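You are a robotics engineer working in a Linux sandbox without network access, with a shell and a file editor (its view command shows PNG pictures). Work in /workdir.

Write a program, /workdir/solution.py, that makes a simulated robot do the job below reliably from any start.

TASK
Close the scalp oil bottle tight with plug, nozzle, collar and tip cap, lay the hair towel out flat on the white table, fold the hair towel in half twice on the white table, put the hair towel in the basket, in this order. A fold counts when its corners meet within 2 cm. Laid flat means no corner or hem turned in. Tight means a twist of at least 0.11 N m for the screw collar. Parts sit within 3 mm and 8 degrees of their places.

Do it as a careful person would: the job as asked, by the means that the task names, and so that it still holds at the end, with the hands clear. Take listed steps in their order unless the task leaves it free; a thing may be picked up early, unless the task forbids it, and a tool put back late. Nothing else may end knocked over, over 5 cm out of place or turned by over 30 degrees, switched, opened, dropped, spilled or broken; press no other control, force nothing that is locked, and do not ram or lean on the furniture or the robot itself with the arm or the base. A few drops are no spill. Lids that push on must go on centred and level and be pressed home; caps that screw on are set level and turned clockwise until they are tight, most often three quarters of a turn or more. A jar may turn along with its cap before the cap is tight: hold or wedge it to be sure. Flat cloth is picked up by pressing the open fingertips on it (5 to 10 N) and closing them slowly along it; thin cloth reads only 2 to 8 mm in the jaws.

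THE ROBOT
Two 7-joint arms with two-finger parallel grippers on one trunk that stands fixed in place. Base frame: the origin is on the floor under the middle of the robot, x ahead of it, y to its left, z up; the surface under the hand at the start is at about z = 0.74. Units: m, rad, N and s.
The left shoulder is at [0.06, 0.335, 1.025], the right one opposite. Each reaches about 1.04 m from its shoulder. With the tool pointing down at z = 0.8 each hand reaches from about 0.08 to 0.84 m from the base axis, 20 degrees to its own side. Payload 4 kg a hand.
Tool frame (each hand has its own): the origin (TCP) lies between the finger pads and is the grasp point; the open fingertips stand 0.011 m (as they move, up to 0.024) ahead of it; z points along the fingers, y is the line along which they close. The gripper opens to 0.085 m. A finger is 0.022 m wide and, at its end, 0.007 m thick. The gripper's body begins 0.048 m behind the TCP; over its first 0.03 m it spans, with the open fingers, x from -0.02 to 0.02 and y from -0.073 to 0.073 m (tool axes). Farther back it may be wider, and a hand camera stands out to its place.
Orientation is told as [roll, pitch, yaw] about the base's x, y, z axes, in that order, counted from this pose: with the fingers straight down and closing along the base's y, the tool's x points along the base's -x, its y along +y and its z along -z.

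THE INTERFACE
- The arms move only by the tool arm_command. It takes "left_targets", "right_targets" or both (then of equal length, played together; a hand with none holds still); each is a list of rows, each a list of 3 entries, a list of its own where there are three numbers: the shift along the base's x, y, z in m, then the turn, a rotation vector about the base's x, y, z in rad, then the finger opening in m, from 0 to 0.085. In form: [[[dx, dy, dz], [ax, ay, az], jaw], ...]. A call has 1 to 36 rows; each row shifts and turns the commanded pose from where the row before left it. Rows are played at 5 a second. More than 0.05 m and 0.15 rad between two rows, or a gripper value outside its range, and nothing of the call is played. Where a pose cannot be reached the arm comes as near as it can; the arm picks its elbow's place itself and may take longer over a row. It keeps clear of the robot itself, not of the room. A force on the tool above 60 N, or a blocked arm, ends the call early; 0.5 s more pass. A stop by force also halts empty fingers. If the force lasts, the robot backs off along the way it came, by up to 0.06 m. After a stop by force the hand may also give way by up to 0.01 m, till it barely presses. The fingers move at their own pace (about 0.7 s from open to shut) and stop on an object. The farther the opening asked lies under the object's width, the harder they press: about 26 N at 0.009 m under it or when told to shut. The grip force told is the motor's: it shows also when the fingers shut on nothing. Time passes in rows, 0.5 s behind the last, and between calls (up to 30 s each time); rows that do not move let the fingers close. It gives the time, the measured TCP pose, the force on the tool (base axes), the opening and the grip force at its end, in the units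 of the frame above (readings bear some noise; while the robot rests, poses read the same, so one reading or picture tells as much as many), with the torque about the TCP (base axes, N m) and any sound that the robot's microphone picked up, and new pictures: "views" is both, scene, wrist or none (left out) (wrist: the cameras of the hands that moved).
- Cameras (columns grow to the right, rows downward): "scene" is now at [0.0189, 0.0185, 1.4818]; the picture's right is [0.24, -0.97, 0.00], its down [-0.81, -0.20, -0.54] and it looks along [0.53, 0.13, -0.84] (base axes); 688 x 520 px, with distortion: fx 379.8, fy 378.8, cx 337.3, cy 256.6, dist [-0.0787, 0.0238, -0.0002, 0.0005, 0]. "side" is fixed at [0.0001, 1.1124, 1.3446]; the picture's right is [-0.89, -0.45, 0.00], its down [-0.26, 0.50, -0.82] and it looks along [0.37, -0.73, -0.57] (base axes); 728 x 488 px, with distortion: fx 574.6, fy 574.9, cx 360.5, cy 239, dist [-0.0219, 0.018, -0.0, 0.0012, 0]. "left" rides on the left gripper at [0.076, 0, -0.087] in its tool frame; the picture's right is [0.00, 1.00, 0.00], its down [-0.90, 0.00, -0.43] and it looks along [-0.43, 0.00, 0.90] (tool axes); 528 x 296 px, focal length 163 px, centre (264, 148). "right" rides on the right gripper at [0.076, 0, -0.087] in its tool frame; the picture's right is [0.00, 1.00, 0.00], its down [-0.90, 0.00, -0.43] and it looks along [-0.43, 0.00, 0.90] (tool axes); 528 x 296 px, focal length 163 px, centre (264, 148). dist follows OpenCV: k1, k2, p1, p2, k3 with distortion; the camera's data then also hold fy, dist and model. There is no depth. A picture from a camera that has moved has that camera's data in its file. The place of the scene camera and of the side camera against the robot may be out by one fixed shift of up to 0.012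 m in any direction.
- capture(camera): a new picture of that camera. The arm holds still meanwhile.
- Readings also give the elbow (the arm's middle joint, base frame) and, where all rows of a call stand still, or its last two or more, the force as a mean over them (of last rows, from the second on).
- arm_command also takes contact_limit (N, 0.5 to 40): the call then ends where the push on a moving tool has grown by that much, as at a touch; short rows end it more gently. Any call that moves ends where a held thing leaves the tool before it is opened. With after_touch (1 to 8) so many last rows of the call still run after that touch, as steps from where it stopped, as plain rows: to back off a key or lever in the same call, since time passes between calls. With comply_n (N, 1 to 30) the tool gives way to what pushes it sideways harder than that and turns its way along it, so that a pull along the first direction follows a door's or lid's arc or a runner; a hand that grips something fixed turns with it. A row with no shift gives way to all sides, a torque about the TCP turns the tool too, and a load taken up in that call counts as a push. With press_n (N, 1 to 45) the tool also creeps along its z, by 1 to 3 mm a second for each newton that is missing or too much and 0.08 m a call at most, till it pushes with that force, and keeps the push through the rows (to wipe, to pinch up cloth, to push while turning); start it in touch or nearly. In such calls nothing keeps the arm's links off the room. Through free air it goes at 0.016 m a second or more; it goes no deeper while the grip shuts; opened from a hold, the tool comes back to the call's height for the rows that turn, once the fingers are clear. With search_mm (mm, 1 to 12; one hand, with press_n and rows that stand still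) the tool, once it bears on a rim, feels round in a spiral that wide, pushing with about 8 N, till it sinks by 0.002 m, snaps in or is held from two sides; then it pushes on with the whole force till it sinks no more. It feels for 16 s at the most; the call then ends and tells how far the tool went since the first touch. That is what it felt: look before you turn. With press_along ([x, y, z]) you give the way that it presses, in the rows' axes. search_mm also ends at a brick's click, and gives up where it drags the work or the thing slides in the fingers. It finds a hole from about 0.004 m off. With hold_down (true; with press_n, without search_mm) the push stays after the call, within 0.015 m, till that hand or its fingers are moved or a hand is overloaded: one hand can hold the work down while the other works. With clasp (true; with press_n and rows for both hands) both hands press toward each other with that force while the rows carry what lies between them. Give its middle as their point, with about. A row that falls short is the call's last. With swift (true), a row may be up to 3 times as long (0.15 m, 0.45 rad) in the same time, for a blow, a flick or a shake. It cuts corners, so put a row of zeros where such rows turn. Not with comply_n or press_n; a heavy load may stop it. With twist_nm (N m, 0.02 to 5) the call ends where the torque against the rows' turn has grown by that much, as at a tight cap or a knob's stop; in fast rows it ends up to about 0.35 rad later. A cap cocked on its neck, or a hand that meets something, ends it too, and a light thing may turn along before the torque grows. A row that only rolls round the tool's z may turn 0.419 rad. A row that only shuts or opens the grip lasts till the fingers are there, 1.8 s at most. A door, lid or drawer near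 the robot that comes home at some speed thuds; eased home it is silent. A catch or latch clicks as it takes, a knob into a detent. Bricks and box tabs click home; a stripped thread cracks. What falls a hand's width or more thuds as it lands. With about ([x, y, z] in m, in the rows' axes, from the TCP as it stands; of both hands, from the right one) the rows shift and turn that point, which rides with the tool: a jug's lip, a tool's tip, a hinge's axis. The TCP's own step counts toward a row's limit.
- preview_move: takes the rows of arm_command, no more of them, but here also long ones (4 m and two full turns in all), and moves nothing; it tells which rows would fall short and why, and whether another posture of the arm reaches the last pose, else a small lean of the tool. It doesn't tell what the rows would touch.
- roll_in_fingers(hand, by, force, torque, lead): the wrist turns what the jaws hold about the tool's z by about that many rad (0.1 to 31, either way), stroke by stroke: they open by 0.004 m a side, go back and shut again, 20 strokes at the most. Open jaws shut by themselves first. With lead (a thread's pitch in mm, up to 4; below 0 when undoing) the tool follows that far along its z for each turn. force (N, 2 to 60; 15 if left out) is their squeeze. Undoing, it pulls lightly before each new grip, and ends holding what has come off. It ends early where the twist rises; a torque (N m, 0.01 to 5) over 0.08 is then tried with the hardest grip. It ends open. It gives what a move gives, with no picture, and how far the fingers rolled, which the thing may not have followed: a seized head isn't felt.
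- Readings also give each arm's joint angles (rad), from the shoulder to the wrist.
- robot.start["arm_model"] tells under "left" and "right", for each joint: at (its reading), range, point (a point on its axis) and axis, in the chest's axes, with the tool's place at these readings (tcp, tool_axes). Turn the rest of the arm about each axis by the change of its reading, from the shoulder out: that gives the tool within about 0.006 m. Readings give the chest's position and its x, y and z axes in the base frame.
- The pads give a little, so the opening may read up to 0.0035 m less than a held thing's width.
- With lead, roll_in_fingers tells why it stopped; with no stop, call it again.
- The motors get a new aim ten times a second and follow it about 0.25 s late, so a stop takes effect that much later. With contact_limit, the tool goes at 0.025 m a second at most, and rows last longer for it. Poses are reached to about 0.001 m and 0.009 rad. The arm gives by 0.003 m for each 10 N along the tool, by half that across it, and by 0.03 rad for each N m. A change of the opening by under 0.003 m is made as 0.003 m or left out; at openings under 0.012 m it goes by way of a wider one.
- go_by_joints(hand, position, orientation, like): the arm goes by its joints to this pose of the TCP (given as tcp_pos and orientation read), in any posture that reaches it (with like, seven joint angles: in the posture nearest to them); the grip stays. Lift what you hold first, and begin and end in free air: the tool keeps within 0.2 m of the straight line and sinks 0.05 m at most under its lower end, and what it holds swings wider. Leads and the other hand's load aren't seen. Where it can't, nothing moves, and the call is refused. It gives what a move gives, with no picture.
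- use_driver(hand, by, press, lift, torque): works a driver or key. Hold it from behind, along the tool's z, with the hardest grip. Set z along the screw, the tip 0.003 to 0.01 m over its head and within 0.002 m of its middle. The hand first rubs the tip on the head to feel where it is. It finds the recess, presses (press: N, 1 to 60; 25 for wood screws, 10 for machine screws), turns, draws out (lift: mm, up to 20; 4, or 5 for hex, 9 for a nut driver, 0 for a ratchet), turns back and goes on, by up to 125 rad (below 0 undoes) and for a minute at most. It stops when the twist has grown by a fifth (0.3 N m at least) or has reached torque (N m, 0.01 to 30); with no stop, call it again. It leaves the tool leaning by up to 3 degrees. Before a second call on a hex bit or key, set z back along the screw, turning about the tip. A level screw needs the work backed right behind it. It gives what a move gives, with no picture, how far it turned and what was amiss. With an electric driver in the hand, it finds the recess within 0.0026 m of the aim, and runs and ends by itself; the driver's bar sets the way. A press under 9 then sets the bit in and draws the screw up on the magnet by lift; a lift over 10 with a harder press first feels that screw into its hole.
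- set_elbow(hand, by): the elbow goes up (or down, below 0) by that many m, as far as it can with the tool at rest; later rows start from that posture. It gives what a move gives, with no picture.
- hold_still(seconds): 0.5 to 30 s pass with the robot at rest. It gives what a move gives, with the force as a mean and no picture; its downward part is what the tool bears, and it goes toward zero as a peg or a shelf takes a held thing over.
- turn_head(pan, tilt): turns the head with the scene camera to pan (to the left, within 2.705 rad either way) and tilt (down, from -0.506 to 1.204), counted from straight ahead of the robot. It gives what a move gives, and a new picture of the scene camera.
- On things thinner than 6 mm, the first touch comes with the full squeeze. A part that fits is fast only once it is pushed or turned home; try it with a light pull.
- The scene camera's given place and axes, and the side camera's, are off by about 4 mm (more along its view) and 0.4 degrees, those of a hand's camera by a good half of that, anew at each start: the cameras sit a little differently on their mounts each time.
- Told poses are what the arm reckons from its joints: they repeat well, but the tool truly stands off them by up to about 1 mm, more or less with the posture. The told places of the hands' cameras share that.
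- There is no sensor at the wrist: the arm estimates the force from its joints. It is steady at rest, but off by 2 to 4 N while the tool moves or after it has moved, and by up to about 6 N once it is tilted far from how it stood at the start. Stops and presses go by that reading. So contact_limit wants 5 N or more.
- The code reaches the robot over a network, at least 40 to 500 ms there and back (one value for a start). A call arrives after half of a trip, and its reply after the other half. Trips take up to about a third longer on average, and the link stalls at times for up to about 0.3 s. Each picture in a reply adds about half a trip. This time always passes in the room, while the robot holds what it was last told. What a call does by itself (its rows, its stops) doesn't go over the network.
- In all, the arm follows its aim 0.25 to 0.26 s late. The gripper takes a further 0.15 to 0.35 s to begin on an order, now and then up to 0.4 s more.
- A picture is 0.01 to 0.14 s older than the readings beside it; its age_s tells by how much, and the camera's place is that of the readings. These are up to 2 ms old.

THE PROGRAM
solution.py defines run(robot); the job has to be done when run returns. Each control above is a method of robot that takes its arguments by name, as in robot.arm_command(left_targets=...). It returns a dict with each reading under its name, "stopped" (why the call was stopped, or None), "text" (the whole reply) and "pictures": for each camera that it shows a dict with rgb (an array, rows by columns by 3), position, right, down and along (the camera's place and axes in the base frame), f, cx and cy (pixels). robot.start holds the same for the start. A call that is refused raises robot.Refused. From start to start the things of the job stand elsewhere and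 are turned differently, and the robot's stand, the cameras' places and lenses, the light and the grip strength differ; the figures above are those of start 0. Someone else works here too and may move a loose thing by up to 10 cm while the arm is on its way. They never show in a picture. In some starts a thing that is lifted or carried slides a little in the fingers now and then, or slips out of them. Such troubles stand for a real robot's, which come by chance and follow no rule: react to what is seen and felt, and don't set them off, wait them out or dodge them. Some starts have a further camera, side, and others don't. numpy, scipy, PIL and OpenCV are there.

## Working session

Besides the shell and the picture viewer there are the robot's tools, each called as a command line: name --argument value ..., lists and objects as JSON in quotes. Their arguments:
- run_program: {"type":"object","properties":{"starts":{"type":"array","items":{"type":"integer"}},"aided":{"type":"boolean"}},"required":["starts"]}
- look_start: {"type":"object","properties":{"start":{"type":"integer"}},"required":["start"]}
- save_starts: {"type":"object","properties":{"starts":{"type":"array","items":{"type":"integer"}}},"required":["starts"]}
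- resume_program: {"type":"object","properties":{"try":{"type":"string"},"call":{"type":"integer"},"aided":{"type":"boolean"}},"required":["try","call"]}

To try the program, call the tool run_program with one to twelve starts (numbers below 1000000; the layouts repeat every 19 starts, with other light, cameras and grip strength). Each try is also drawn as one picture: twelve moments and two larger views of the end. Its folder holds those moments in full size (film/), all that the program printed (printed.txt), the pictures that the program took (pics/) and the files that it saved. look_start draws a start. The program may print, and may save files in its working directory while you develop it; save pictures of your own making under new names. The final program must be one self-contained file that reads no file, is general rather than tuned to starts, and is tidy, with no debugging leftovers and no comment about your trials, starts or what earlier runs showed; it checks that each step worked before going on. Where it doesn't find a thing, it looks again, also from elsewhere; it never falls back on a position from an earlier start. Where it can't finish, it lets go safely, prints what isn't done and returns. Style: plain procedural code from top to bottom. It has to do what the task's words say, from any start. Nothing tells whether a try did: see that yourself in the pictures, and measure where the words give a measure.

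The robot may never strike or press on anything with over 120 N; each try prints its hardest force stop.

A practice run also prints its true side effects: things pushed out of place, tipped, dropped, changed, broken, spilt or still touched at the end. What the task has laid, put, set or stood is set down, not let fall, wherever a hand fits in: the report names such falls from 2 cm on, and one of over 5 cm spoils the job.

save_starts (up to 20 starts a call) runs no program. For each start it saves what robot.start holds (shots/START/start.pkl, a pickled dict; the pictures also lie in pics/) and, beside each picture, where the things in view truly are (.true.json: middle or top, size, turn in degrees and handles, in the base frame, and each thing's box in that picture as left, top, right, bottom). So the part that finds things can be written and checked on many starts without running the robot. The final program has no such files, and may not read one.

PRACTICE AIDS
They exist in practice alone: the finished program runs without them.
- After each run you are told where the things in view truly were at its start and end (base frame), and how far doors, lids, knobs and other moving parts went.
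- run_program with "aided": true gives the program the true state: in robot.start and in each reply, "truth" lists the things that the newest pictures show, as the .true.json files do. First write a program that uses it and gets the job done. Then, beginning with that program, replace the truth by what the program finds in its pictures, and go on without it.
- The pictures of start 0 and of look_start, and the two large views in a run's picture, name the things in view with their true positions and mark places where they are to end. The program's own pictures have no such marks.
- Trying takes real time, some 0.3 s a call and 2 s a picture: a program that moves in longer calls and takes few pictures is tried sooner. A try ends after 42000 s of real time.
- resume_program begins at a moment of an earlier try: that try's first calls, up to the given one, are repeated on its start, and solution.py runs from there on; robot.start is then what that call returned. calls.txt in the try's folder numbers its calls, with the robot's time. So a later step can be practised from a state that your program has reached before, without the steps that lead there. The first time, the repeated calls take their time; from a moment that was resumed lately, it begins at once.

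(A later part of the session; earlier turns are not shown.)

```bash
cd /workdir; cat dev/s1.py dev/s5.py
```

```text
"""Closes the scalp oil bottle, then lays the hair towel out flat, folds it twice and puts it in the basket.

Places are in the base frame, in m and rad. The left hand fits the bottle's parts while the right one holds the bottle.
The towel is taken up and trailed out until it lies flat; each fold is aimed at the corners that the hands' cameras see.
"""
import itertools

import cv2
import numpy as np
from scipy import ndimage, optimize
from scipy.spatial.transform import Rotation

HANDS = ("left", "right")
SHOULDER = {"left": np.array([0.06, 0.335, 1.025]), "right": np.array([0.06, -0.335, 1.025])}
DOWN = np.diag([-1.0, 1.0, -1.0])
OPEN = 0.085
LEVEL_ARM = [0.6, 1.3, -0.55, 2.3, 0.3, -1.5, 0.6]
LENS = np.array([0.076, 0.0, -0.087])
LENS_AXES = np.array([[0.0, 1.0, 0.0], [-0.903, 0.0, -0.43], [-0.43, 0.0, 0.903]])

TABLE, TRAY_FLOOR, CLEAR = 0.74, 0.744, 0.93
CELL = 0.002

# Tones are limits of lightness, redness and blueness. Step is how much yellower a dish is than the table.
DISHES = {
    "tray": dict(sides=(0.22, 0.13), rim=0.748, step=0.3, tones=[(4.6, 6), (-0.05, 0.22), (-1, -0.2)]),
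    "basket": dict(sides=(0.31, 0.23), rim=0.785, step=0.05, tones=[(4.6, 6), (-1.5, 0.1), (-0.25, 0.06)]),
}

# Width is what the fingers grip, tips is how high over the thing's foot they end, and seat is how high over the bottle's
# foot a part's foot sits. Disc and ring are the height and radius of its coloured face and of its sharpest round edge.
RED, GREEN = [(3, 6), (0.5, 3), (-0.6, 0.3)], [(4, 6), (-2, -0.2), (-1.2, -0.2)]
BLACK, PALE = [(2, 4.55), (-0.2, 0.4), (-0.8, 0.3)], [(4.6, 6), (-0.15, 0.2), (-0.35, 0.2)]
AMBER = [(4.3, 6), (0.19, 0.5), (-1.2, -0.3)]
ROUND = {
    "bottle": dict(width=0.042, tips=0.04, seat=0.0, height=0.1, disc=(0.072, 0.021), ring=(0.1, 0.0105), tones=AMBER),
    "plug": dict(width=0.011, tips=0.012, seat=0.091, height=0.019, disc=(0.01, 0.01), ring=(0.01, 0.01), tones=RED),
    "nozzle": dict(width=0.017, tips=0.004, seat=0.102, height=0.038, disc=(0.005, 0.01), ring=(0.002, 0.011), tones=PALE),
    "collar": dict(width=0.03, tips=0.008, seat=0.0895, height=0.019, disc=(0.015, 0.015), ring=(0.019, 0.015), tones=BLACK),
    "cap": dict(width=0.014, tips=0.0075, seat=0.131, height=0.016, disc=(0.012, 0.007), ring=(0.016, 0.007), tones=GREEN),
    "closed bottle": dict(width=0.03, tips=0.0975, seat=0.0, height=0.147, disc=(0.143, 0.007), ring=(0.1085, 0.015), tones=GREEN),
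}
PARTS = ("plug", "nozzle", "collar", "cap")

# The towel's sides, and how far from a side hem the fingers pinch and how much of the cloth stays beyond them.
LONG, SHORT = 0.454, 0.297
SLANT = np.arctan2(SHORT, LONG)
INSET, FLAP = 0.027, 0.035

# For one, two and four layers: the opening, the press, the TCP's height, the tilt that puts the outer finger on the table
# and the least width at which they count as held.
PINCHES = {1: (0.058, 8, 0.031, 0.0, 0.0015), 2: (0.06, 11, 0.034, 0.06, 0.003), 4: (0.066, 15, 0.047, 0.24, 0.008)}

# The towel after no, one and two folds and in the basket: its sides along x and y, the slack on them, how far its outline
# may stray from them, where it lies from the towel's place and the height from which it is looked at.
SHAPES = (dict(sides=[LONG, SHORT], slack=0.012, gap=0.012, middle=(0, 0), height=1.12),
          dict(sides=[0.222, 0.302], slack=0.011, gap=0.016, middle=(-0.08, 0), height=1.02),
          dict(sides=[0.227, 0.153], slack=0.015, gap=0.016, middle=(-0.08, 0.07), height=0.98),
          dict(sides=[0.224, 0.15], slack=0.02, gap=0.02))

now = {}
place = {}
jaws = {"left": OPEN, "right": OPEN}
stretch = {"left": 0.722, "right": 0.722}
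mounts = {}
whites = {}


# Geometry

def rot(vector):
    return Rotation.from_rotvec(vector).as_matrix()


def unit(vector):
    return np.asarray(vector, float) / (np.linalg.norm(vector) + 1e-12)


def heading(vector):
    return float(np.arctan2(vector[1], vector[0]))


def toward(angle):
    return np.array([np.cos(angle), np.sin(angle)])


def across(vector):
    return np.array([-vector[1], vector[0]])


def spun(vector, angle):
    return rot([0, 0, angle])[:2, :2] @ vector


def nearest_turn(angle, wanted, period=2 * np.pi):
    return angle + period * np.round((wanted - angle) / period)


def least_gap(points, others):
    return np.linalg.norm(np.reshape(points, (-1, 1, 2)) - np.reshape(others, (-1, 2)), axis=2).min(initial=1.0)


def at_height(xy, z):
    return np.concatenate([xy, np.full((*xy.shape[:-1], 1), z)], -1)


def grid(middle, size, cell=CELL, turn=0.0):
    steps = np.arange(-size / 2, size / 2, cell)
    return middle + steps[:, None, None] * toward(turn) + steps[:, None] * across(toward(turn))


# Pictures

def table_colour(rgb):
    """The colour in which a camera shows the white table, the palest part of its picture, even if most of it is burnt out."""
    pale = rgb.min(2)
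    usable = rgb[(pale > 0.7 * np.percentile(pale, 92)) & (rgb.max(2) < 253)]
    return np.median(usable / usable[:, 2:], axis=0) * np.percentile(rgb[..., 2], 92)


def mount_error(picture):
    """How far a hand's camera sits off its told place, in its own axes, from the edges of the open finger pads."""
    tip, root, near, far, inner, middle, outer = 0.0098, -0.0246, 0.0098, -0.0095, 0.0423, 0.0454, 0.0506
    edges = np.array([[(near, inner, tip), (near, outer, tip)], [(near, middle, root), (near, outer, root)],
                      [(near, middle, tip), (near, middle, root)], [(near, outer, tip), (near, outer, root)],
                      [(far, inner, tip), (far, inner, root)], [(near, inner, tip), (far, inner, tip)]])
    edges = (np.concatenate([edges, edges * [1, -1, 1]]) - LENS) @ LENS_AXES.T
    points = edges[:, :1] + np.linspace(0.15, 0.85, 12)[:, None] * (edges[:, 1:] - edges[:, :1])
    light = np.sqrt(picture["rgb"].mean(2) + 4.0)
    slopes = [ndimage.gaussian_filter(light, 1.0, order=order) for order in ((0, 1), (1, 0))]

    def misfit(error):
        seen = points - error
        at = picture["f"] * seen[..., :2] / seen[..., 2:] + [picture["cx"] - 0.5, picture["cy"] - 0.5]
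        slope = np.stack([ndimage.map_coordinates(part, [at[..., 1], at[..., 0]], order=1).mean(1) for part in slopes], 1)
        along = at[:, -1] - at[:, 0]
        steep = np.abs(slope[:, 0] * along[:, 1] - slope[:, 1] * along[:, 0]) / np.linalg.norm(along, axis=1)
        return -np.sum(np.log(steep + 0.15))

    steps = np.arange(-0.006, 0.0061, 0.001)
    return refined(misfit, np.array(min(itertools.product(steps, steps, 1.5 * steps), key=misfit)))


def refined(misfit, first):
    simplex = first + 0.0006 * np.eye(len(first) + 1, len(first))
    return optimize.minimize(misfit, first, method="Nelder-Mead", options={"initial_simplex": simplex, "xatol": 2e-5}).x


def sample(picture, xy, z):
    """The colours that a hand's camera shows at places of one height; NaN where it doesn't show them."""
    seen = (at_height(xy, z) - picture["position"]) @ picture["axes"].T
    scale = picture["f"] / np.where(seen[..., 2] > 0.01, seen[..., 2], np.nan)
    at = np.nan_to_num([picture["cy"] + scale * seen[..., 1] - 0.5, picture["cx"] + scale * seen[..., 0] - 0.5], nan=-9)
    return np.stack([ndimage.map_coordinates(picture["rgb"][..., i], at, float, order=1, cval=np.nan) for i in range(3)], -1)


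def tones(rgb):
    """Lightness, redness and blueness, as logarithms."""
    red, green, blue = np.moveaxis(np.log(rgb + 12.0), -1, 0)
    return np.stack([green, red - green, blue - green], -1)


def within(tone, limits):
    low, high = np.transpose(limits)
    return ((low < tone) & (tone < high)).all(-1)


def front_edge(picture, behind):
    """The x of the table's front edge: the farthest long step from dark to white before a place. Or None."""
    xy = grid(behind - [0.15, 0], 0.5)
    light = np.nan_to_num(sample(picture, xy, TABLE)[..., 2] / 200, nan=2)
    step = np.median((light[6:] - light[:-6]) * (np.abs(light[6:] - 1) < 0.4), axis=1)
    steep = xy[3:-3, 0, 0][step > max(0.15, 0.5 * step.max())]
    return steep[steep > steep[-1] - 0.02].mean() if len(steep) else None


def find_dish(picture, dish, middle, size):
    """The middle and heading of the tray or the basket: a rectangle that is yellower than what lies round it. Or None."""
    cell, best, found = 0.004, 0.42, None
    half = np.round(np.array(dish["sides"]) / 2 / cell).astype(int)
    for turn in np.radians(np.arange(-90, 90, 2)):
        xy = grid(middle, size, cell, turn)
        tone = tones(sample(picture, xy, dish["rim"]))
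        floor = ndimage.uniform_filter(1.0 * within(tone, dish["tones"]), 2 * half - 6)
        blue, sides = ndimage.gaussian_filter(tone[..., 2], 1.2), []
        for axis, way in itertools.product((0, 1), (1, -1)):
            step = np.nan_to_num(np.roll(blue, -2 * way, axis) - np.roll(blue, 2 * way, axis))
            side = ndimage.uniform_filter1d(np.tanh(step / dish["step"]), 2 * half[1 - axis] - 10, 1 - axis)
            sides.append(np.roll(side, -way * half[axis], axis).clip(0))
        score = floor * np.sqrt(np.mean(sides, 0) * np.sort(sides, 0)[1])
        if score.max() > best:
            best, found = score.max(), (xy[np.unravel_index(score.argmax(), score.shape)], turn)
    log("   dish", dish["sides"], found, round(best, 2))
    return found


def find_round(picture, thing, foot, middle, size):
    """The place of the bottle or a part: a disc of its size and colour, with other colours on all sides. Or None."""
    z, radius = thing["disc"]
    xy, offsets = grid(middle, size, 0.001), grid(np.zeros(2), 0.07, 0.001)
    before_fingers = dict(picture, rgb=picture["rgb"][:round(picture["cy"] + 0.08 * picture["f"])])
    tone = tones(sample(before_fingers, xy, foot + z))
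    own, apart = 1.0 * within(tone, thing["tones"]), np.linalg.norm(offsets, axis=2)
    disc, ring = apart < radius, (apart > radius + 0.003) & (apart < radius + 0.012)
    sides = [ring & (offsets @ way > 0.7 * apart) for way in toward(np.arange(8) * np.pi / 4).T]
    like_it = np.max([cv2.filter2D(own + np.isnan(tone[..., 0]), -1, side / side.sum()) for side in sides], 0)
    score = cv2.filter2D(own, -1, disc / disc.sum()) - like_it
    log("   round", thing["width"], round(score.max(), 2), xy[np.unravel_index(score.argmax(), score.shape)].round(4))
    return xy[np.unravel_index(score.argmax(), score.shape)] if score.max() > 0.4 else None


def round_middle(picture, thing, foot, near):
    """The middle of a round thing seen from straight above, and the share of its edges that run round it."""
    z, radius = thing["ring"]
    rings = np.arange(0.45 * radius, radius + 0.003, 0.0005)[:, None, None] * toward(np.arange(48) * np.pi / 24).T

    def edges(xy):
        return np.nan_to_num(np.diff(tones(sample(picture, xy + rings, foot + z)), axis=0)) * [0.5, 1, 1]

    def blur(xy):
        return -np.sum(edges(xy).mean(axis=1) ** 2)

    best = refined(blur, min(grid(near, 0.012, 0.0015).reshape(-1, 2), key=blur))
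    return best, -blur(best) / (np.sum((edges(best) ** 2).mean(axis=1)) + 1e-9)


# The job

def do_job(robot):
    """Does the steps in their order, and starts over with the towel where a fold comes undone. Gives how many are done."""
    if not survey(robot):
        print("The towel, the tray or the basket is not to be seen.")
        return 0
    if not close_bottle(robot):
        return 0
    log("BOTTLE", now["clock"])
    for tries_left in (4, 3, 2, 1, 0):
        outline = flatten(robot)
        if outline is None:
            return 1
        log("FLAT", now["clock"])
        for folds in (0, 1):
            if outline is not None:
                outline = fold(robot, outline, folds)
        stowed = None if outline is None else stow(robot, outline)
        if stowed is not None:
            if has_shape(stowed, 3) and max(outside("basket", xy) for xy in stowed) < 0.01:
                return 4
            if not (tries_left and take_out(robot, stowed)):
                return 2
    return 2 if outline is None else 3


def hands_off(robot):
    """Sets down what is still held, opens the fingers and draws the hands back."""
    for hand in filter(holds, HANDS):
        move(robot, hand, shifted(pose_of(hand), dz=TABLE + 0.03 - tcp(hand)[2]), step=0.005, contact_limit=8)
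    for hand in HANDS:
        if tcp(hand)[2] < CLEAR - 0.01 or not jaws[hand]:
            play(robot, {hand: still(OPEN)})
            move(robot, hand, shifted(pose_of(hand), *(-0.1 * tool_axes(pose_of(hand))[:, 2])))


def run(robot):
    steps = ("close the bottle", "lay the towel out flat", "fold it twice", "put it in the basket")
    done = 0
    try:
        done = do_job(robot)
    except robot.Refused as refusal:
        print("The robot refused a move:", refusal)
    hands_off(robot)
    print("Not done: " + ", ".join(steps[done:]) + "." if steps[done:] else "The job is done.")
```

```bash
cd /workdir; cat dev/s2.py dev/s3.py
```

```text
# Moving the hands

def note(reply):
    """Keeps a reply's readings, takes the colour cast off its pictures and puts their cameras where they truly sit."""
    now.update(reply)
    now["pictures"] = {hand: dict(picture) for hand, picture in (reply.get("pictures") or {}).items() if hand in HANDS}
    for hand, picture in now["pictures"].items():
        picture["rgb"] = 200 * np.minimum(picture["rgb"] / whites[hand], 255 / whites[hand].max())
        picture["axes"] = np.array([picture["right"], picture["down"], picture["along"]])
        picture["position"] = picture["position"] + mounts[hand] @ picture["axes"]
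    watch(reply)
    return now


def tcp(hand):
    return np.array(now[hand + "_tcp_pos"], float)


def width(hand):
    return now[hand + "_width"]


def holds(hand):
    return width(hand) > jaws[hand] + 0.0015


def tool_axes(pose):
    """A pose is x, y, z, the yaw of the upright tool, and its lean about the base's x and y."""
    return rot([pose[4], pose[5], 0]) @ rot([0, 0, pose[3]]) @ DOWN


def easy_yaw(hand, xy):
    """The yaw at which the last joint stands in the middle of its range."""
    return heading(np.asarray(xy[:2]) - SHOULDER[hand][:2]) - np.pi


def pose_of(hand):
    axes = Rotation.from_euler("xyz", now[hand + "_orientation"]).as_matrix() @ DOWN
    lean = np.cross([0, 0, -1], axes[:, 2])
    lean = unit(lean) * np.arctan2(np.linalg.norm(lean), -axes[2, 2])
    wound = now[hand + "_joint angles"][6] * (-1 if hand == "left" else 1)
    yaw = nearest_turn(heading(-(rot(-lean) @ axes)[:, 0]), easy_yaw(hand, tcp(hand)) + wound)
    return np.array([*tcp(hand), yaw, lean[0], lean[1]])


def reachable(hand, pose):
    upper, fore, wrist = 0.421, 0.314, 0.31
    fingers = tool_axes(pose)[:, 2]
    line = pose[:3] - wrist * fingers - SHOULDER[hand]
    span = np.linalg.norm(line)
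    if not 0.252 < span < stretch[hand]:
        return False
    line /= span
    along = (upper ** 2 - fore ** 2 + span ** 2) / (2 * span)
    elbow = along * line + np.sqrt(upper ** 2 - along ** 2) * unit(np.array([0, 0, 1]) - line[2] * line)
    return (span * line - elbow) @ fingers / fore > np.cos(1.8)


def upright(xy, z, yaw):
    return np.array([xy[0], xy[1], z, yaw, 0, 0])


def shifted(pose, dx=0.0, dy=0.0, dz=0.0):
    return pose + np.array([dx, dy, dz, 0, 0, 0])


def pose_at(hand, point, yaw=None):
    """The pose at a point, leaning from or to the shoulder no more than the reach asks for."""
    out = toward(easy_yaw(hand, point) + np.pi)
    yaw = easy_yaw(hand, point) if yaw is None else yaw
    way = 1 if np.linalg.norm(np.add(point, [0, 0, 0.31]) - SHOULDER[hand]) > 0.26 else -1
    for angle in way * np.arange(0, 1.6, 0.02):
        pose = np.array([*point, yaw, angle * out[1], -angle * out[0]])
        if reachable(hand, pose):
            break
    return pose


def level_pose(hand, point, yaw):
    """The pose at a point with both fingertips at one height: it leans only about the line along which they close."""
    out = easy_yaw(hand, point) + np.pi
    way = nearest_turn(yaw, out, np.pi)
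    for lean in sorted(np.arange(-0.3, 0.62, 0.02), key=abs):
        twist = np.sign(out - way) * np.clip(2 * lean, 0, min(abs(out - way), 0.25))
        x, y = toward(way + twist)
        pose = np.array([*point, yaw + twist, lean * y, -lean * x])
        if reachable(hand, pose):
            return pose
    return pose_at(hand, point, yaw)


def raised(hand):
    here = pose_of(hand)
    return pose_at(hand, (*here[:2], max(here[2], CLEAR)), here[3])


def aside(hand):
    return pose_at(hand, (0.46, place["towel"][1] + (0.48 if hand == "left" else -0.36), 1.02))


def row(first, second, jaw):
    turn = Rotation.from_matrix(tool_axes(second) @ tool_axes(first).T).as_rotvec()
    return [(second - first)[:3].tolist(), turn.tolist(), float(jaw)]


def still(jaw, count=1):
    return [[[0, 0, 0], [0, 0, 0], float(jaw)] for _ in range(count)]


def play(robot, rows, views="none", **options):
    count = len(next(iter(rows.values())))
    for first in range(0, count, 36):
        part = {hand + "_targets": own[first:first + 36] for hand, own in rows.items()}
        note(robot.arm_command(**part, views=views, **options))
        jaws.update({hand: own[first:first + 36][-1][2] for hand, own in rows.items()})
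        if now["stopped"]:
            break
    return now


def travel(robot, paths, step=0.045, jaw=None, **options):
    """Takes each hand through its list of poses; the hands pass their n-th poses together."""
    at = {hand: pose_of(hand) for hand in paths}
    rows = {hand: [] for hand in paths}
    for leg in zip(*paths.values()):
        goals = dict(zip(paths, leg))
        need = max(max(np.linalg.norm(goals[hand][:3] - at[hand][:3]) / step,
                       np.linalg.norm(goals[hand][3:] - at[hand][3:]) / 0.135) for hand in paths)
        for hand in paths:
            poses = np.linspace(at[hand], goals[hand], max(1, int(np.ceil(need))) + 1)
            rows[hand] += [row(a, b, jaws[hand] if jaw is None else jaw) for a, b in zip(poses, poses[1:])]
        at = goals
    play(robot, rows, **options)
    shortfall(at, options)
    return now


def move(robot, hand, *poses, **options):
    return travel(robot, {hand: poses}, **options)


def twisted(hand):
    return abs(now[hand + "_joint angles"][2]) > 1.2 or now[hand + "_joint angles"][1] < -0.2


def by_joints(robot, hand, pose, like=None):
    """Takes a free hand to a pose by the joints, in the posture like these or with the elbow over the line to the wrist."""
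    way, easy = -1 if hand == "left" else 1, easy_yaw(hand, pose)
    like = like or [way * (easy + np.pi), 0.4, 0.0, 1.4, 0.0, 1.35, way * (pose[3] - easy)]
    orientation = Rotation.from_matrix(tool_axes(pose) @ DOWN).as_euler("xyz")
    try:
        note(robot.go_by_joints(hand=hand, position=pose[:3].tolist(), orientation=orientation.tolist(), like=like))
        show("by joints", hand)
    except robot.Refused as refusal:
        print("The", hand, "arm keeps its posture:", refusal)


def swing_elbow(robot, hand, by):
    try:
        note(robot.set_elbow(hand=hand, by=by))
        log("elbow", now[hand + "_elbow"])
    except robot.Refused as refusal:
        print("The", hand, "elbow stays where it is:", refusal)


def look(robot, poses):
    """Lifts the free hands, takes them to poses and gives their cameras' pictures."""
    travel(robot, {hand: [raised(hand), pose] for hand, pose in poses.items()}, jaw=OPEN, views="wrist")
    astray = [hand for hand in HANDS[::-1] if hand in poses and (twisted(hand) or np.linalg.norm(tcp(hand) - poses[hand][:3]) > 0.05)]
    for hand in astray:
        by_joints(robot, hand, poses[hand])
    if astray:
        play(robot, {hand: still(OPEN) for hand in poses}, views="wrist")
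    return now["pictures"]


# Finding things

def survey(robot):
    """Finds the towel, the table's edge, the tray and the basket from high above, and picks the places to work at."""
    for hand in HANDS:
        picture = robot.start["pictures"][hand]
        whites[hand], mounts[hand] = table_colour(picture["rgb"]), mount_error(picture)
    note(robot.start)
    for x, y in ((0.5, 0.28), (0.58, 0.4), (0.42, 0.18)):
        poses = {"left": pose_at("left", (x, y, 1.16), -np.pi), "right": pose_at("right", (x, y - 0.48, 1.14), -np.pi)}
        for hand in filter(twisted, HANDS):
            by_joints(robot, hand, poses[hand])
        pictures = look(robot, poses)
        heap = towel_outline(pictures["left"], np.array([x, y - 0.1]), TABLE + 0.02)
        if heap is None:
            continue
        edge = front_edge(pictures["left"], heap.mean(0))
        tray = find_dish(pictures["left"], DISHES["tray"], heap.mean(0) + [0, 0.3], 0.8)
        basket = find_dish(pictures["right"], DISHES["basket"], heap.mean(0) - [0, 0.33], 0.64)
        if edge and tray and basket:
            place.update(heap=heap, edge=edge, tray=tray, basket=basket, towel=np.array([edge + 0.25, basket[0][1] + 0.327]))
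            return True
    return False


def outside(name, xy):
    """How far a place lies outside the rim of the tray or the basket; below 0 inside it."""
    middle, turn = place[name]
    return (np.abs(spun(xy - middle, -turn)) - np.array(DISHES[name]["sides"]) / 2).max()


def foot_at(xy):
    return TRAY_FLOOR if outside("tray", xy) < 0 else TABLE


def search(robot, names):
    """Looks over the tray and, where that isn't enough, round it. Notes where the things stand, or None."""
    place.update(dict.fromkeys(names))
    for offset in ((0, 0), (-0.07, -0.14), (0.08, -0.1), (-0.03, 0.12)):
        middle = place["tray"][0] + offset
        picture = look(robot, {"left": pose_at("left", (middle[0] - 0.04, middle[1], 0.96), -np.pi)})["left"]
        for name in names:
            if place[name] is None:
                place[name] = find_round(picture, ROUND[name], TRAY_FLOOR, middle, 0.3)
        if all(place[name] is not None for name in names):
            return True
    return False


def look_down(robot, xy, z, yaw):
    """The left camera's picture from 0.15 m straight above a point."""
    here, pose = pose_of("left"), upright(xy + LENS[0] * toward(yaw), z + 0.15 + LENS[2], yaw)
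    far = np.linalg.norm(here[:2] - pose[:2]) > 0.02 or abs(here[3] - yaw) > 0.1
    over = [upright(here, max(here[2], CLEAR), here[3]), upright(pose, CLEAR, yaw)] if far else []
    return move(robot, "left", *over, pose, jaw=0.05, views="wrist")["pictures"]["left"]


def clear_yaw(name):
    """The yaw at which the left hand keeps clear of the bottle and the other parts while it looks at a thing and grips it."""
    others = [place[other] for other in PARTS if other != name and place[other] is not None]

    def room(yaw):
        ahead, side = toward(yaw), across(toward(yaw))
        spans = ((LENS[0], 0.06), (0, 0.06), (-LENS[0], 0.04))
        hand = [along * ahead + way * half * side for along, half in spans for way in (-1, 0, 1)]
        fingers = [way * (ROUND[name]["width"] / 2 + 0.013) * side for way in (-1, 1)]
        return min(least_gap(place[name] + hand, place["bottle"]) - 0.04, least_gap(place[name] + fingers, others) - 0.025, 0.025)

    return max(place["yaw"] + np.arange(0, 4.5, 0.2), key=room) if name in PARTS else place["yaw"]


def locate(robot, name):
    """Measures an upright thing from straight above, and searches anew if it has moved. Gives the hand's yaw, or None."""
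    thing = ROUND[name]
    for _ in range(6):
        if place[name] is None and not search(robot, [name]):
            break
        guess, foot, yaw = place[name], foot_at(place[name]), clear_yaw(name)
        picture = look_down(robot, guess, foot + thing["ring"][0], yaw)
        place[name] = find_round(picture, thing, foot, guess, 0.12)
        if place[name] is not None and np.linalg.norm(place[name] - guess) < 0.007:
            place[name], share = round_middle(picture, thing, foot, place[name])
            measured(name, place[name], share)
            if share > 0.3:
                return yaw
            place[name] = None
    return None


# The bottle

def tips_ahead(opening):
    """How far the fingertips stand ahead of the TCP at an opening."""
    return float(np.interp(opening, [0, 0.015, 0.03, 0.05, 0.06, OPEN], [0.024, 0.0238, 0.023, 0.0205, 0.019, 0.011]))


def grip_height(name):
    """The height of the TCP over the foot of a held thing."""
    return ROUND[name]["tips"] + tips_ahead(ROUND[name]["width"])


def has(hand, name):
    return holds(hand) and abs(width(hand) - ROUND[name]["width"]) < 0.0045


def release(robot, name):
    play(robot, {"left": still(ROUND[name]["width"] + 0.016)})
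    move(robot, "left", raised("left"), step=0.03)


def pick(robot, name):
    """Grips a thing from above with the left hand and lifts it a little.

    On the closed bottle the fingers stay wider than the nozzle, so that they can't drag it over if the collar slips out."""
    for _ in range(3):
        yaw = locate(robot, name)
        if yaw is None:
            break
        xy, z = place[name], foot_at(place[name]) + grip_height(name)
        jaw = ROUND[name]["width"] + 0.018
        move(robot, "left", upright(xy, tcp("left")[2], yaw), upright(xy, z + 0.008, yaw), step=0.025, jaw=jaw)
        if not now["stopped"]:
            move(robot, "left", upright(xy, z, yaw))
            play(robot, {"left": still(0.023 if name == "closed bottle" else 0)})
            show("gripped " + name, "left")
        if has("left", name):
            move(robot, "left", upright(xy, z + 0.006, yaw), step=0.003)
            if has("left", name):
                return True
        release(robot, name)
    return False


def set_down(robot, name, xy):
    """Lowers the held thing till it stands, and lets it go."""
    z, yaw = foot_at(xy) + grip_height(name), pose_of("left")[3]
    move(robot, "left", upright(xy, z + 0.004, yaw), step=0.01)
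    move(robot, "left", upright(xy, z - 0.002, yaw), step=0.003, contact_limit=6)
    release(robot, name)
    place[name] = xy


def carry_bottle(robot, name, goal):
    """Carries the bottle to a place, round the parts and the towel, just over the table and with a step over the tray's rim."""
    others = [place[part] for part in PARTS if place[part] is not None] + list(place["heap"][::10])
    for _ in range(4):
        if not pick(robot, name):
            break
        start, yaw = place[name], pose_of("left")[3]

        def way(via):
            return np.vstack([np.linspace(a, b, 2 + int(np.linalg.norm(b - a) / 0.014))[1:] for a, b in ((start, via), (via, goal))])

        ways = map(way, grid((start + goal) / 2, 0.2, 0.02).reshape(-1, 2))
        best = max(ways, key=lambda points: min(least_gap(points, others), 0.055) - 0.0007 * len(points))
        feet = [np.interp(abs(outside("tray", xy)), [0.033, 0.048], [TABLE + 0.018, foot_at(xy) + 0.006]) for xy in best]
        move(robot, "left", *[upright(xy, foot + grip_height(name), yaw) for xy, foot in zip(best, feet)])
        peek(robot, "carried", name)
        if has("left", name) and not now["stopped"]:
            set_down(robot, name, goal)
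            where(robot, "left", goal)
            return True
        release(robot, name)
        place[name] = tcp("left")[:2]
    return False


def holding_poses():
    """The right hand's pose round the bottle, nearly level, and the pose from which it gets there."""
    way, lean = toward(place["yaw"]), np.radians(85)
    hold = np.array([*(place["bottle"] - 0.006 * way), TABLE + 0.048, place["yaw"] + np.pi, lean * way[1], -lean * way[0]])
    return hold, shifted(hold, *(-0.09 * way))


def hold_bottle(robot):
    """Grips the bottle's body from the side with the right hand."""
    for _ in range(3):
        if locate(robot, "bottle") is None:
            break
        back = holding_poses()[1]
        by_joints(robot, "right", shifted(back, dz=0.12), LEVEL_ARM)
        move(robot, "right", shifted(back, dz=0.12), back, jaw=OPEN)
        seen = place["bottle"]
        if locate(robot, "bottle") is not None and np.linalg.norm(place["bottle"] - seen) < 0.01:
            move(robot, "right", holding_poses()[0], step=0.02)
            play(robot, {"right": still(0)})
            show("holding", "right")
            if has("right", "bottle"):
                return True
            play(robot, {"right": still(OPEN)})
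        move(robot, "right", back, shifted(back, dz=0.12))
    return False


def top_is(robot, name):
    """Whether the held bottle shows this part on top; notes where its axis stands."""
    thing = ROUND[name]
    foot, (z, radius) = TABLE + thing["seat"], thing["disc"]
    picture = look_down(robot, place["bottle"], foot + thing["ring"][0], place["yaw"])
    middle, share = round_middle(picture, thing, foot, place["bottle"])
    circle = middle + 0.8 * radius * toward(np.arange(24) * np.pi / 12).T
    coloured = within(tones(sample(picture, circle, foot + z)), thing["tones"]).mean()
    measured("top " + name, middle, share, coloured)
    if share > 0.3:
        place["bottle"] = middle
    return share > 0.3 and coloured > 0.4


def set_on_bottle(robot, name):
    """Lowers the held part onto the bottle, and feels for its seat where it doesn't sink in by itself.

    A part that has slid in the fingers leaves the hand standing a little higher."""
    lead_in = {"plug": 0.0075, "nozzle": 0.003, "collar": 0.0095, "cap": 0.0075}[name]
    home, neck, yaw = TABLE + ROUND[name]["seat"] + grip_height(name), place["bottle"], place["yaw"]
    over = home + (0.06 if name == "collar" else 0.018)
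    move(robot, "left", raised("left"), upright(neck, max(CLEAR, over), yaw), upright(neck, over + 0.005, yaw), step=0.035)
    peek(robot, "brought", name)
    if not has("left", name):
        return False
    move(robot, "left", upright(neck, over, yaw))
    move(robot, "left", upright(neck, home - 0.002, yaw), step=0.004, contact_limit=6)
    show("touch %.1f" % (1000 * (tcp("left")[2] - home)), "left")
    play(robot, {"left": still(0, 3)}, press_n=9)
    show("light %.1f" % (1000 * (tcp("left")[2] - home)), "left")
    if tcp("left")[2] > home + lead_in:
        play(robot, {"left": still(0, 4)}, press_n=12, search_mm=4)
        show("search %.1f" % (1000 * (tcp("left")[2] - home)), "left")
    return has("left", name) and tcp("left")[2] < home + lead_in + 0.006


def press_home(robot, name):
    """Presses the held plug or cap till it snaps, if need be with the shut fingertips on its top."""
    snapped = "snap" in play(robot, {"left": still(0, 8)}, press_n=26)["text"]
    show("pressed %.1f" % (1000 * (tcp("left")[2] - TABLE - ROUND[name]["seat"] - grip_height(name))), "left")
    release(robot, name)
    if snapped:
        return True
    top = upright(place["bottle"], TABLE + ROUND[name]["seat"] + ROUND[name]["height"] + tips_ahead(0), place["yaw"])
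    play(robot, {"left": still(0)})
    move(robot, "left", shifted(top, dz=0.012), step=0.02)
    move(robot, "left", top, step=0.004, contact_limit=6)
    snapped = "snap" in play(robot, {"left": still(0, 10)}, press_n=45)["text"]
    gap = tcp("left")[2] - top[2]
    show("thumb %.1f" % (1000 * gap), "left")
    move(robot, "left", raised("left"), step=0.02)
    return snapped or gap < 0.0015


def screw_tight(robot, name):
    """Turns the collar clockwise till it stands the twist asked for."""
    for _ in range(4):
        tight = "rose to the torque" in note(robot.roll_in_fingers(hand="left", by=14.0, force=15, torque=0.2, lead=3))["text"]
        show("rolled %.1f" % (1000 * (tcp("left")[2] - TABLE - ROUND[name]["seat"] - grip_height(name))), "left")
        if tight:
            break
    release(robot, name)
    return tight


def fit(robot, name):
    """Takes a part from where it stands, puts it on the held bottle and makes it fast."""
    for _ in range(3):
        if not pick(robot, name):
            break
        if set_on_bottle(robot, name):
            fast = {"plug": press_home, "collar": screw_tight, "cap": press_home}.get(name)
            if fast is None:
                release(robot, name)
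            if (fast is None or fast(robot, name)) and top_is(robot, name):
                place[name] = None
                return True
            break
        if holds("left"):
            move(robot, "left", raised("left"), upright(place[name], CLEAR, clear_yaw(name)), step=0.035)
            set_down(robot, name, place[name])
        else:
            place[name] = None
        top_is(robot, ("bottle", *PARTS)[PARTS.index(name)])
    return False


def close_bottle(robot):
    """Closes the bottle where both hands reach it, between the towel and the tray, and stands it back in its place."""
    if not search(robot, ("bottle", *PARTS)):
        print("The bottle or one of its parts is not to be seen.")
        return False
    home = place["bottle"]
    spot = np.array([place["edge"] + 0.07, place["towel"][1] + 0.203])
    place["yaw"] = heading(spot - SHOULDER["right"][:2]) - 2 * np.pi
    if not (carry_bottle(robot, "bottle", spot) and hold_bottle(robot)):
        return False
    top_is(robot, "bottle")
    closed = all(fit(robot, name) for name in PARTS)
    back = holding_poses()[1]
    play(robot, {"right": still(OPEN)})
    move(robot, "right", back, shifted(back, dz=0.12))
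    by_joints(robot, "right", aside("right"))
    place["closed bottle"], place["yaw"] = place["bottle"], heading(home - spot) - np.pi
    return closed and carry_bottle(robot, "closed bottle", home)
```

```bash
cd /workdir; cat dev/rp.py; cat tools/mk.sh; cat tools/t48.py
```

```text
_job, _meet, _let_go, _pinch, _stow = do_job, corners_meet, let_go, pinch, stow


def close_bottle(robot):
    return True


def layers():
    c = np.array(truth("hair towel")["own_corners"])
    if "order" not in V:
        V["order"] = np.argsort(c[:, 2])
    return c[V["order"]]


def state(tag):
    if not truth("hair towel"):
        return log(tag, "not seen")
    c = layers() * 1000
    d = c[:, :2] - c[0, :2]
    f = lambda a: np.round(a).astype(int).tolist()
    said = ("STATE", tag, "L1", f(c[0, :2]), "x", f(d[1:, 0]), "y", f(d[1:, 1]), "z", f(c[:, 2] - 740), "= %.0f" % np.linalg.norm(d[:, None] - d, axis=2).max(), "top", truth("hair towel")["top_z"])
    log(*said)
    if V.get("resumed"):
        print(*said)


def spread(robot, start, way, reach=0.078, h=0.016, tilt=0.05):
    yaw = -np.pi if abs(way[1]) > 0.5 else -np.pi / 2

    def at(gap, z, behind=0.0):
        return upright(start + ((gap - behind) / 2 + 0.004) * way, TABLE + z + tips_ahead(gap), yaw) + [0, 0, 0, 0, *(-tilt * across(way))]

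    move(robot, "left", at(0.014, 0.06), jaw=0.014, step=0.03)
    move(robot, "left", at(0.014, h), step=0.012)
    gaps = np.arange(0.018, reach + 0.001, 0.004)
    poses = [at(0.014, h)] + [at(gap, h, 0.004) for gap in gaps] + [at(gaps[-1], h)] * 2
    rows = [row(a, b, gap) for a, b, gap in zip(poses, poses[1:], [*gaps, gaps[-1], gaps[-1]])]
    play(robot, {"left": rows})
    log("   spread", now["stopped"], now["left_force"], width("left"), round(tcp("left")[2] - TABLE - tips_ahead(width("left")), 4))
    move(robot, "left", at(gaps[-1], 0.035), at(gaps[-1], 0.08), step=0.02, views="wrist")


def spreads(robot, **options):
    for tag, way, back, side in (("y far", (0, 1), 0.125, 0.022), ("y", (0, 1), 0.092, 0.018), ("x far", (-1, 0), 0.14, 0.02), ("x", (-1, 0), 0.092, 0.018)):
        way = np.array(way, float)
        inward = np.array([1.0, 0]) if way[1] else np.array([0, -1.0])
        spread(robot, layers()[3, :2] - back * way + side * inward, way, **options)
        state("spread " + tag)


def squeezes(robot, depths=(0.005, 0.01, 0.015), inset=0.025):
    outline = look_at_towel(robot, 2)
    right, _, _, left = four_corners(outline)
    way = unit(left - right)
    ahead = -across(way)
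    c = layers()
    nose, edge = right + inset * ahead, np.array([left[0], c[:, 1].max() + 0.002]) + inset * ahead
    log("   squeeze width", np.linalg.norm(edge - nose))

    def at(push, z, slack=0.0):
        return {"left": [upright(edge + (0.009 - push) * way, TABLE + z + 0.024, -np.pi) + [0, 0, 0, 0, -0.1, 0]],
                "right": [upright(nose - (0.009 + slack) * way, TABLE + z + 0.024, -np.pi) + [0, 0, 0, 0, 0.1, 0]]}

    travel(robot, at(-0.01, 0.2, 0.01), jaw=0)
    for depth in depths:
        travel(robot, at(-0.01, 0.04, 0.008), step=0.03)
        travel(robot, at(-0.01, 0.002, 0.008), step=0.015)
        travel(robot, at(depth, 0.002), step=0.004, views="wrist")
        log("   hands", (tcp("left") * 1000).round().tolist(), (tcp("right") * 1000).round().tolist(), now["stopped"], now["left_force"], now["right_force"])
        state("  pressed %d" % (depth * 1000))
        travel(robot, at(-0.01, 0.002, 0.008), step=0.005)
        travel(robot, at(-0.01, 0.06, 0.008), step=0.02, views="wrist")
        state("squeeze %d" % (depth * 1000))
    travel(robot, at(-0.01, 0.2, 0.01))
    return look_at_towel(robot, 2)


def corners_meet(robot, outline):
    _meet(robot, outline)
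    state("F2")
    for test in (spreads, squeezes)[::1 if V["k"] % 2 else -1]:
        test(robot)
        _meet(robot, look_at_towel(robot, 2))
    return True


def stow(robot, outline):
    outline = _stow(robot, look_at_towel(robot, 2))
    state("BASKET")
    return outline


def take_out(robot, outline):
    return False


def do_job(robot):
    if robot.start["clock"] > 1:
        V["resumed"] = True
        for hand in HANDS:
            whites[hand], mounts[hand] = table_colour(robot.start["pictures"]["left"]["rgb"]), np.zeros(3)
        note(robot.start)
        b = np.array([0.497, -0.187])
        place.update(edge=b[0] - 0.19, basket=(b, 0.0), towel=b + [0.06, 0.327])
        state("start")
        spreads(robot)
        return 4
    V.update(cap=5000, peek=False, k=int(robot.start["pictures"]["left"]["rgb"][:20, :20].sum()) % 6)
    log("START", V["k"])
    try:
        return _job(robot)
    except TimeoutError:
        log("CAP")
        return 0
cd /workdir && cat dev/s1.py dev/s2.py dev/s3.py dev/s4.py dev/s5.py dev/dbg2.py dev/ids.py "$@" > solution.py && python3 -m py_compile solution.py
# close-up of the corner after fold 2: stagger estimate and rectified picture
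import sys,glob,json,numpy as np,os,re
sys.path.insert(0,'/workdir/tools'); from ortho import load
exec(open('/workdir/dev/s1.py').read()); out=[]; log=lambda *a:out.append(a); corners=log
exec(open('/workdir/dev/s4.py').read())
def pic(d,f):
    hand=f[-9:-4].strip('_')
    p0=load(d+'/pics/000_%s.png'%hand); white=table_colour(p0['rgb']); mount=mount_error(p0)
    p=load(f)
    p['rgb']=200*np.minimum(p['rgb']/white,255/white.max()); p['axes']=np.array([p['right'],p['down'],p['along']]); p['position']=p['position']+mount@p['axes']
    return p
def closeups(d):
    fs=sorted(glob.glob(d+'/pics/*_left.png')); J=[json.load(open(f[:-3]+'json')) for f in fs]
    for i in range(1,len(fs)):
        if abs(J[i]['position'][2]-.92)<.003 and abs(J[i-1]['position'][2]-1.067)<.02:
            a,b=pic(d,fs[i-1]),pic(d,fs[i])
            o=towel_outline(a,b['position'][:2]+[.1,-.07],TABLE+.012)
            if o is not None: yield o,b
if __name__=='__main__':
  ims=[]
  for r in sys.argv[1:]:
   for d in sorted(glob.glob('/workdir/runs/%s_start*'%r)):
    for o,b in closeups(d):
        look_down=lambda *a:b
        corners_meet(None,o); print(d[-12:],out[-1])
        c=four_corners(o)[3]; s=np.arange(-.02,.06,.00033)
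        im=np.nan_to_num(sample(b,np.stack(np.meshgrid(c[0]+s[::-1],c[1]-s,indexing='ij'),-1),TABLE+.018)).clip(0,255).astype(np.uint8)[...,::-1].copy()
        cv2.putText(im,d[-3:]+out[-1][0][7:],(2,12),0,.4,(0,0,255)); ims.append(im)
  ims+=[0*ims[0]]*(-len(ims)%6)
  cv2.imwrite('/workdir/v/a.png',np.vstack([np.hstack(ims[i:i+6]) for i in range(0,len(ims),6)]))
```

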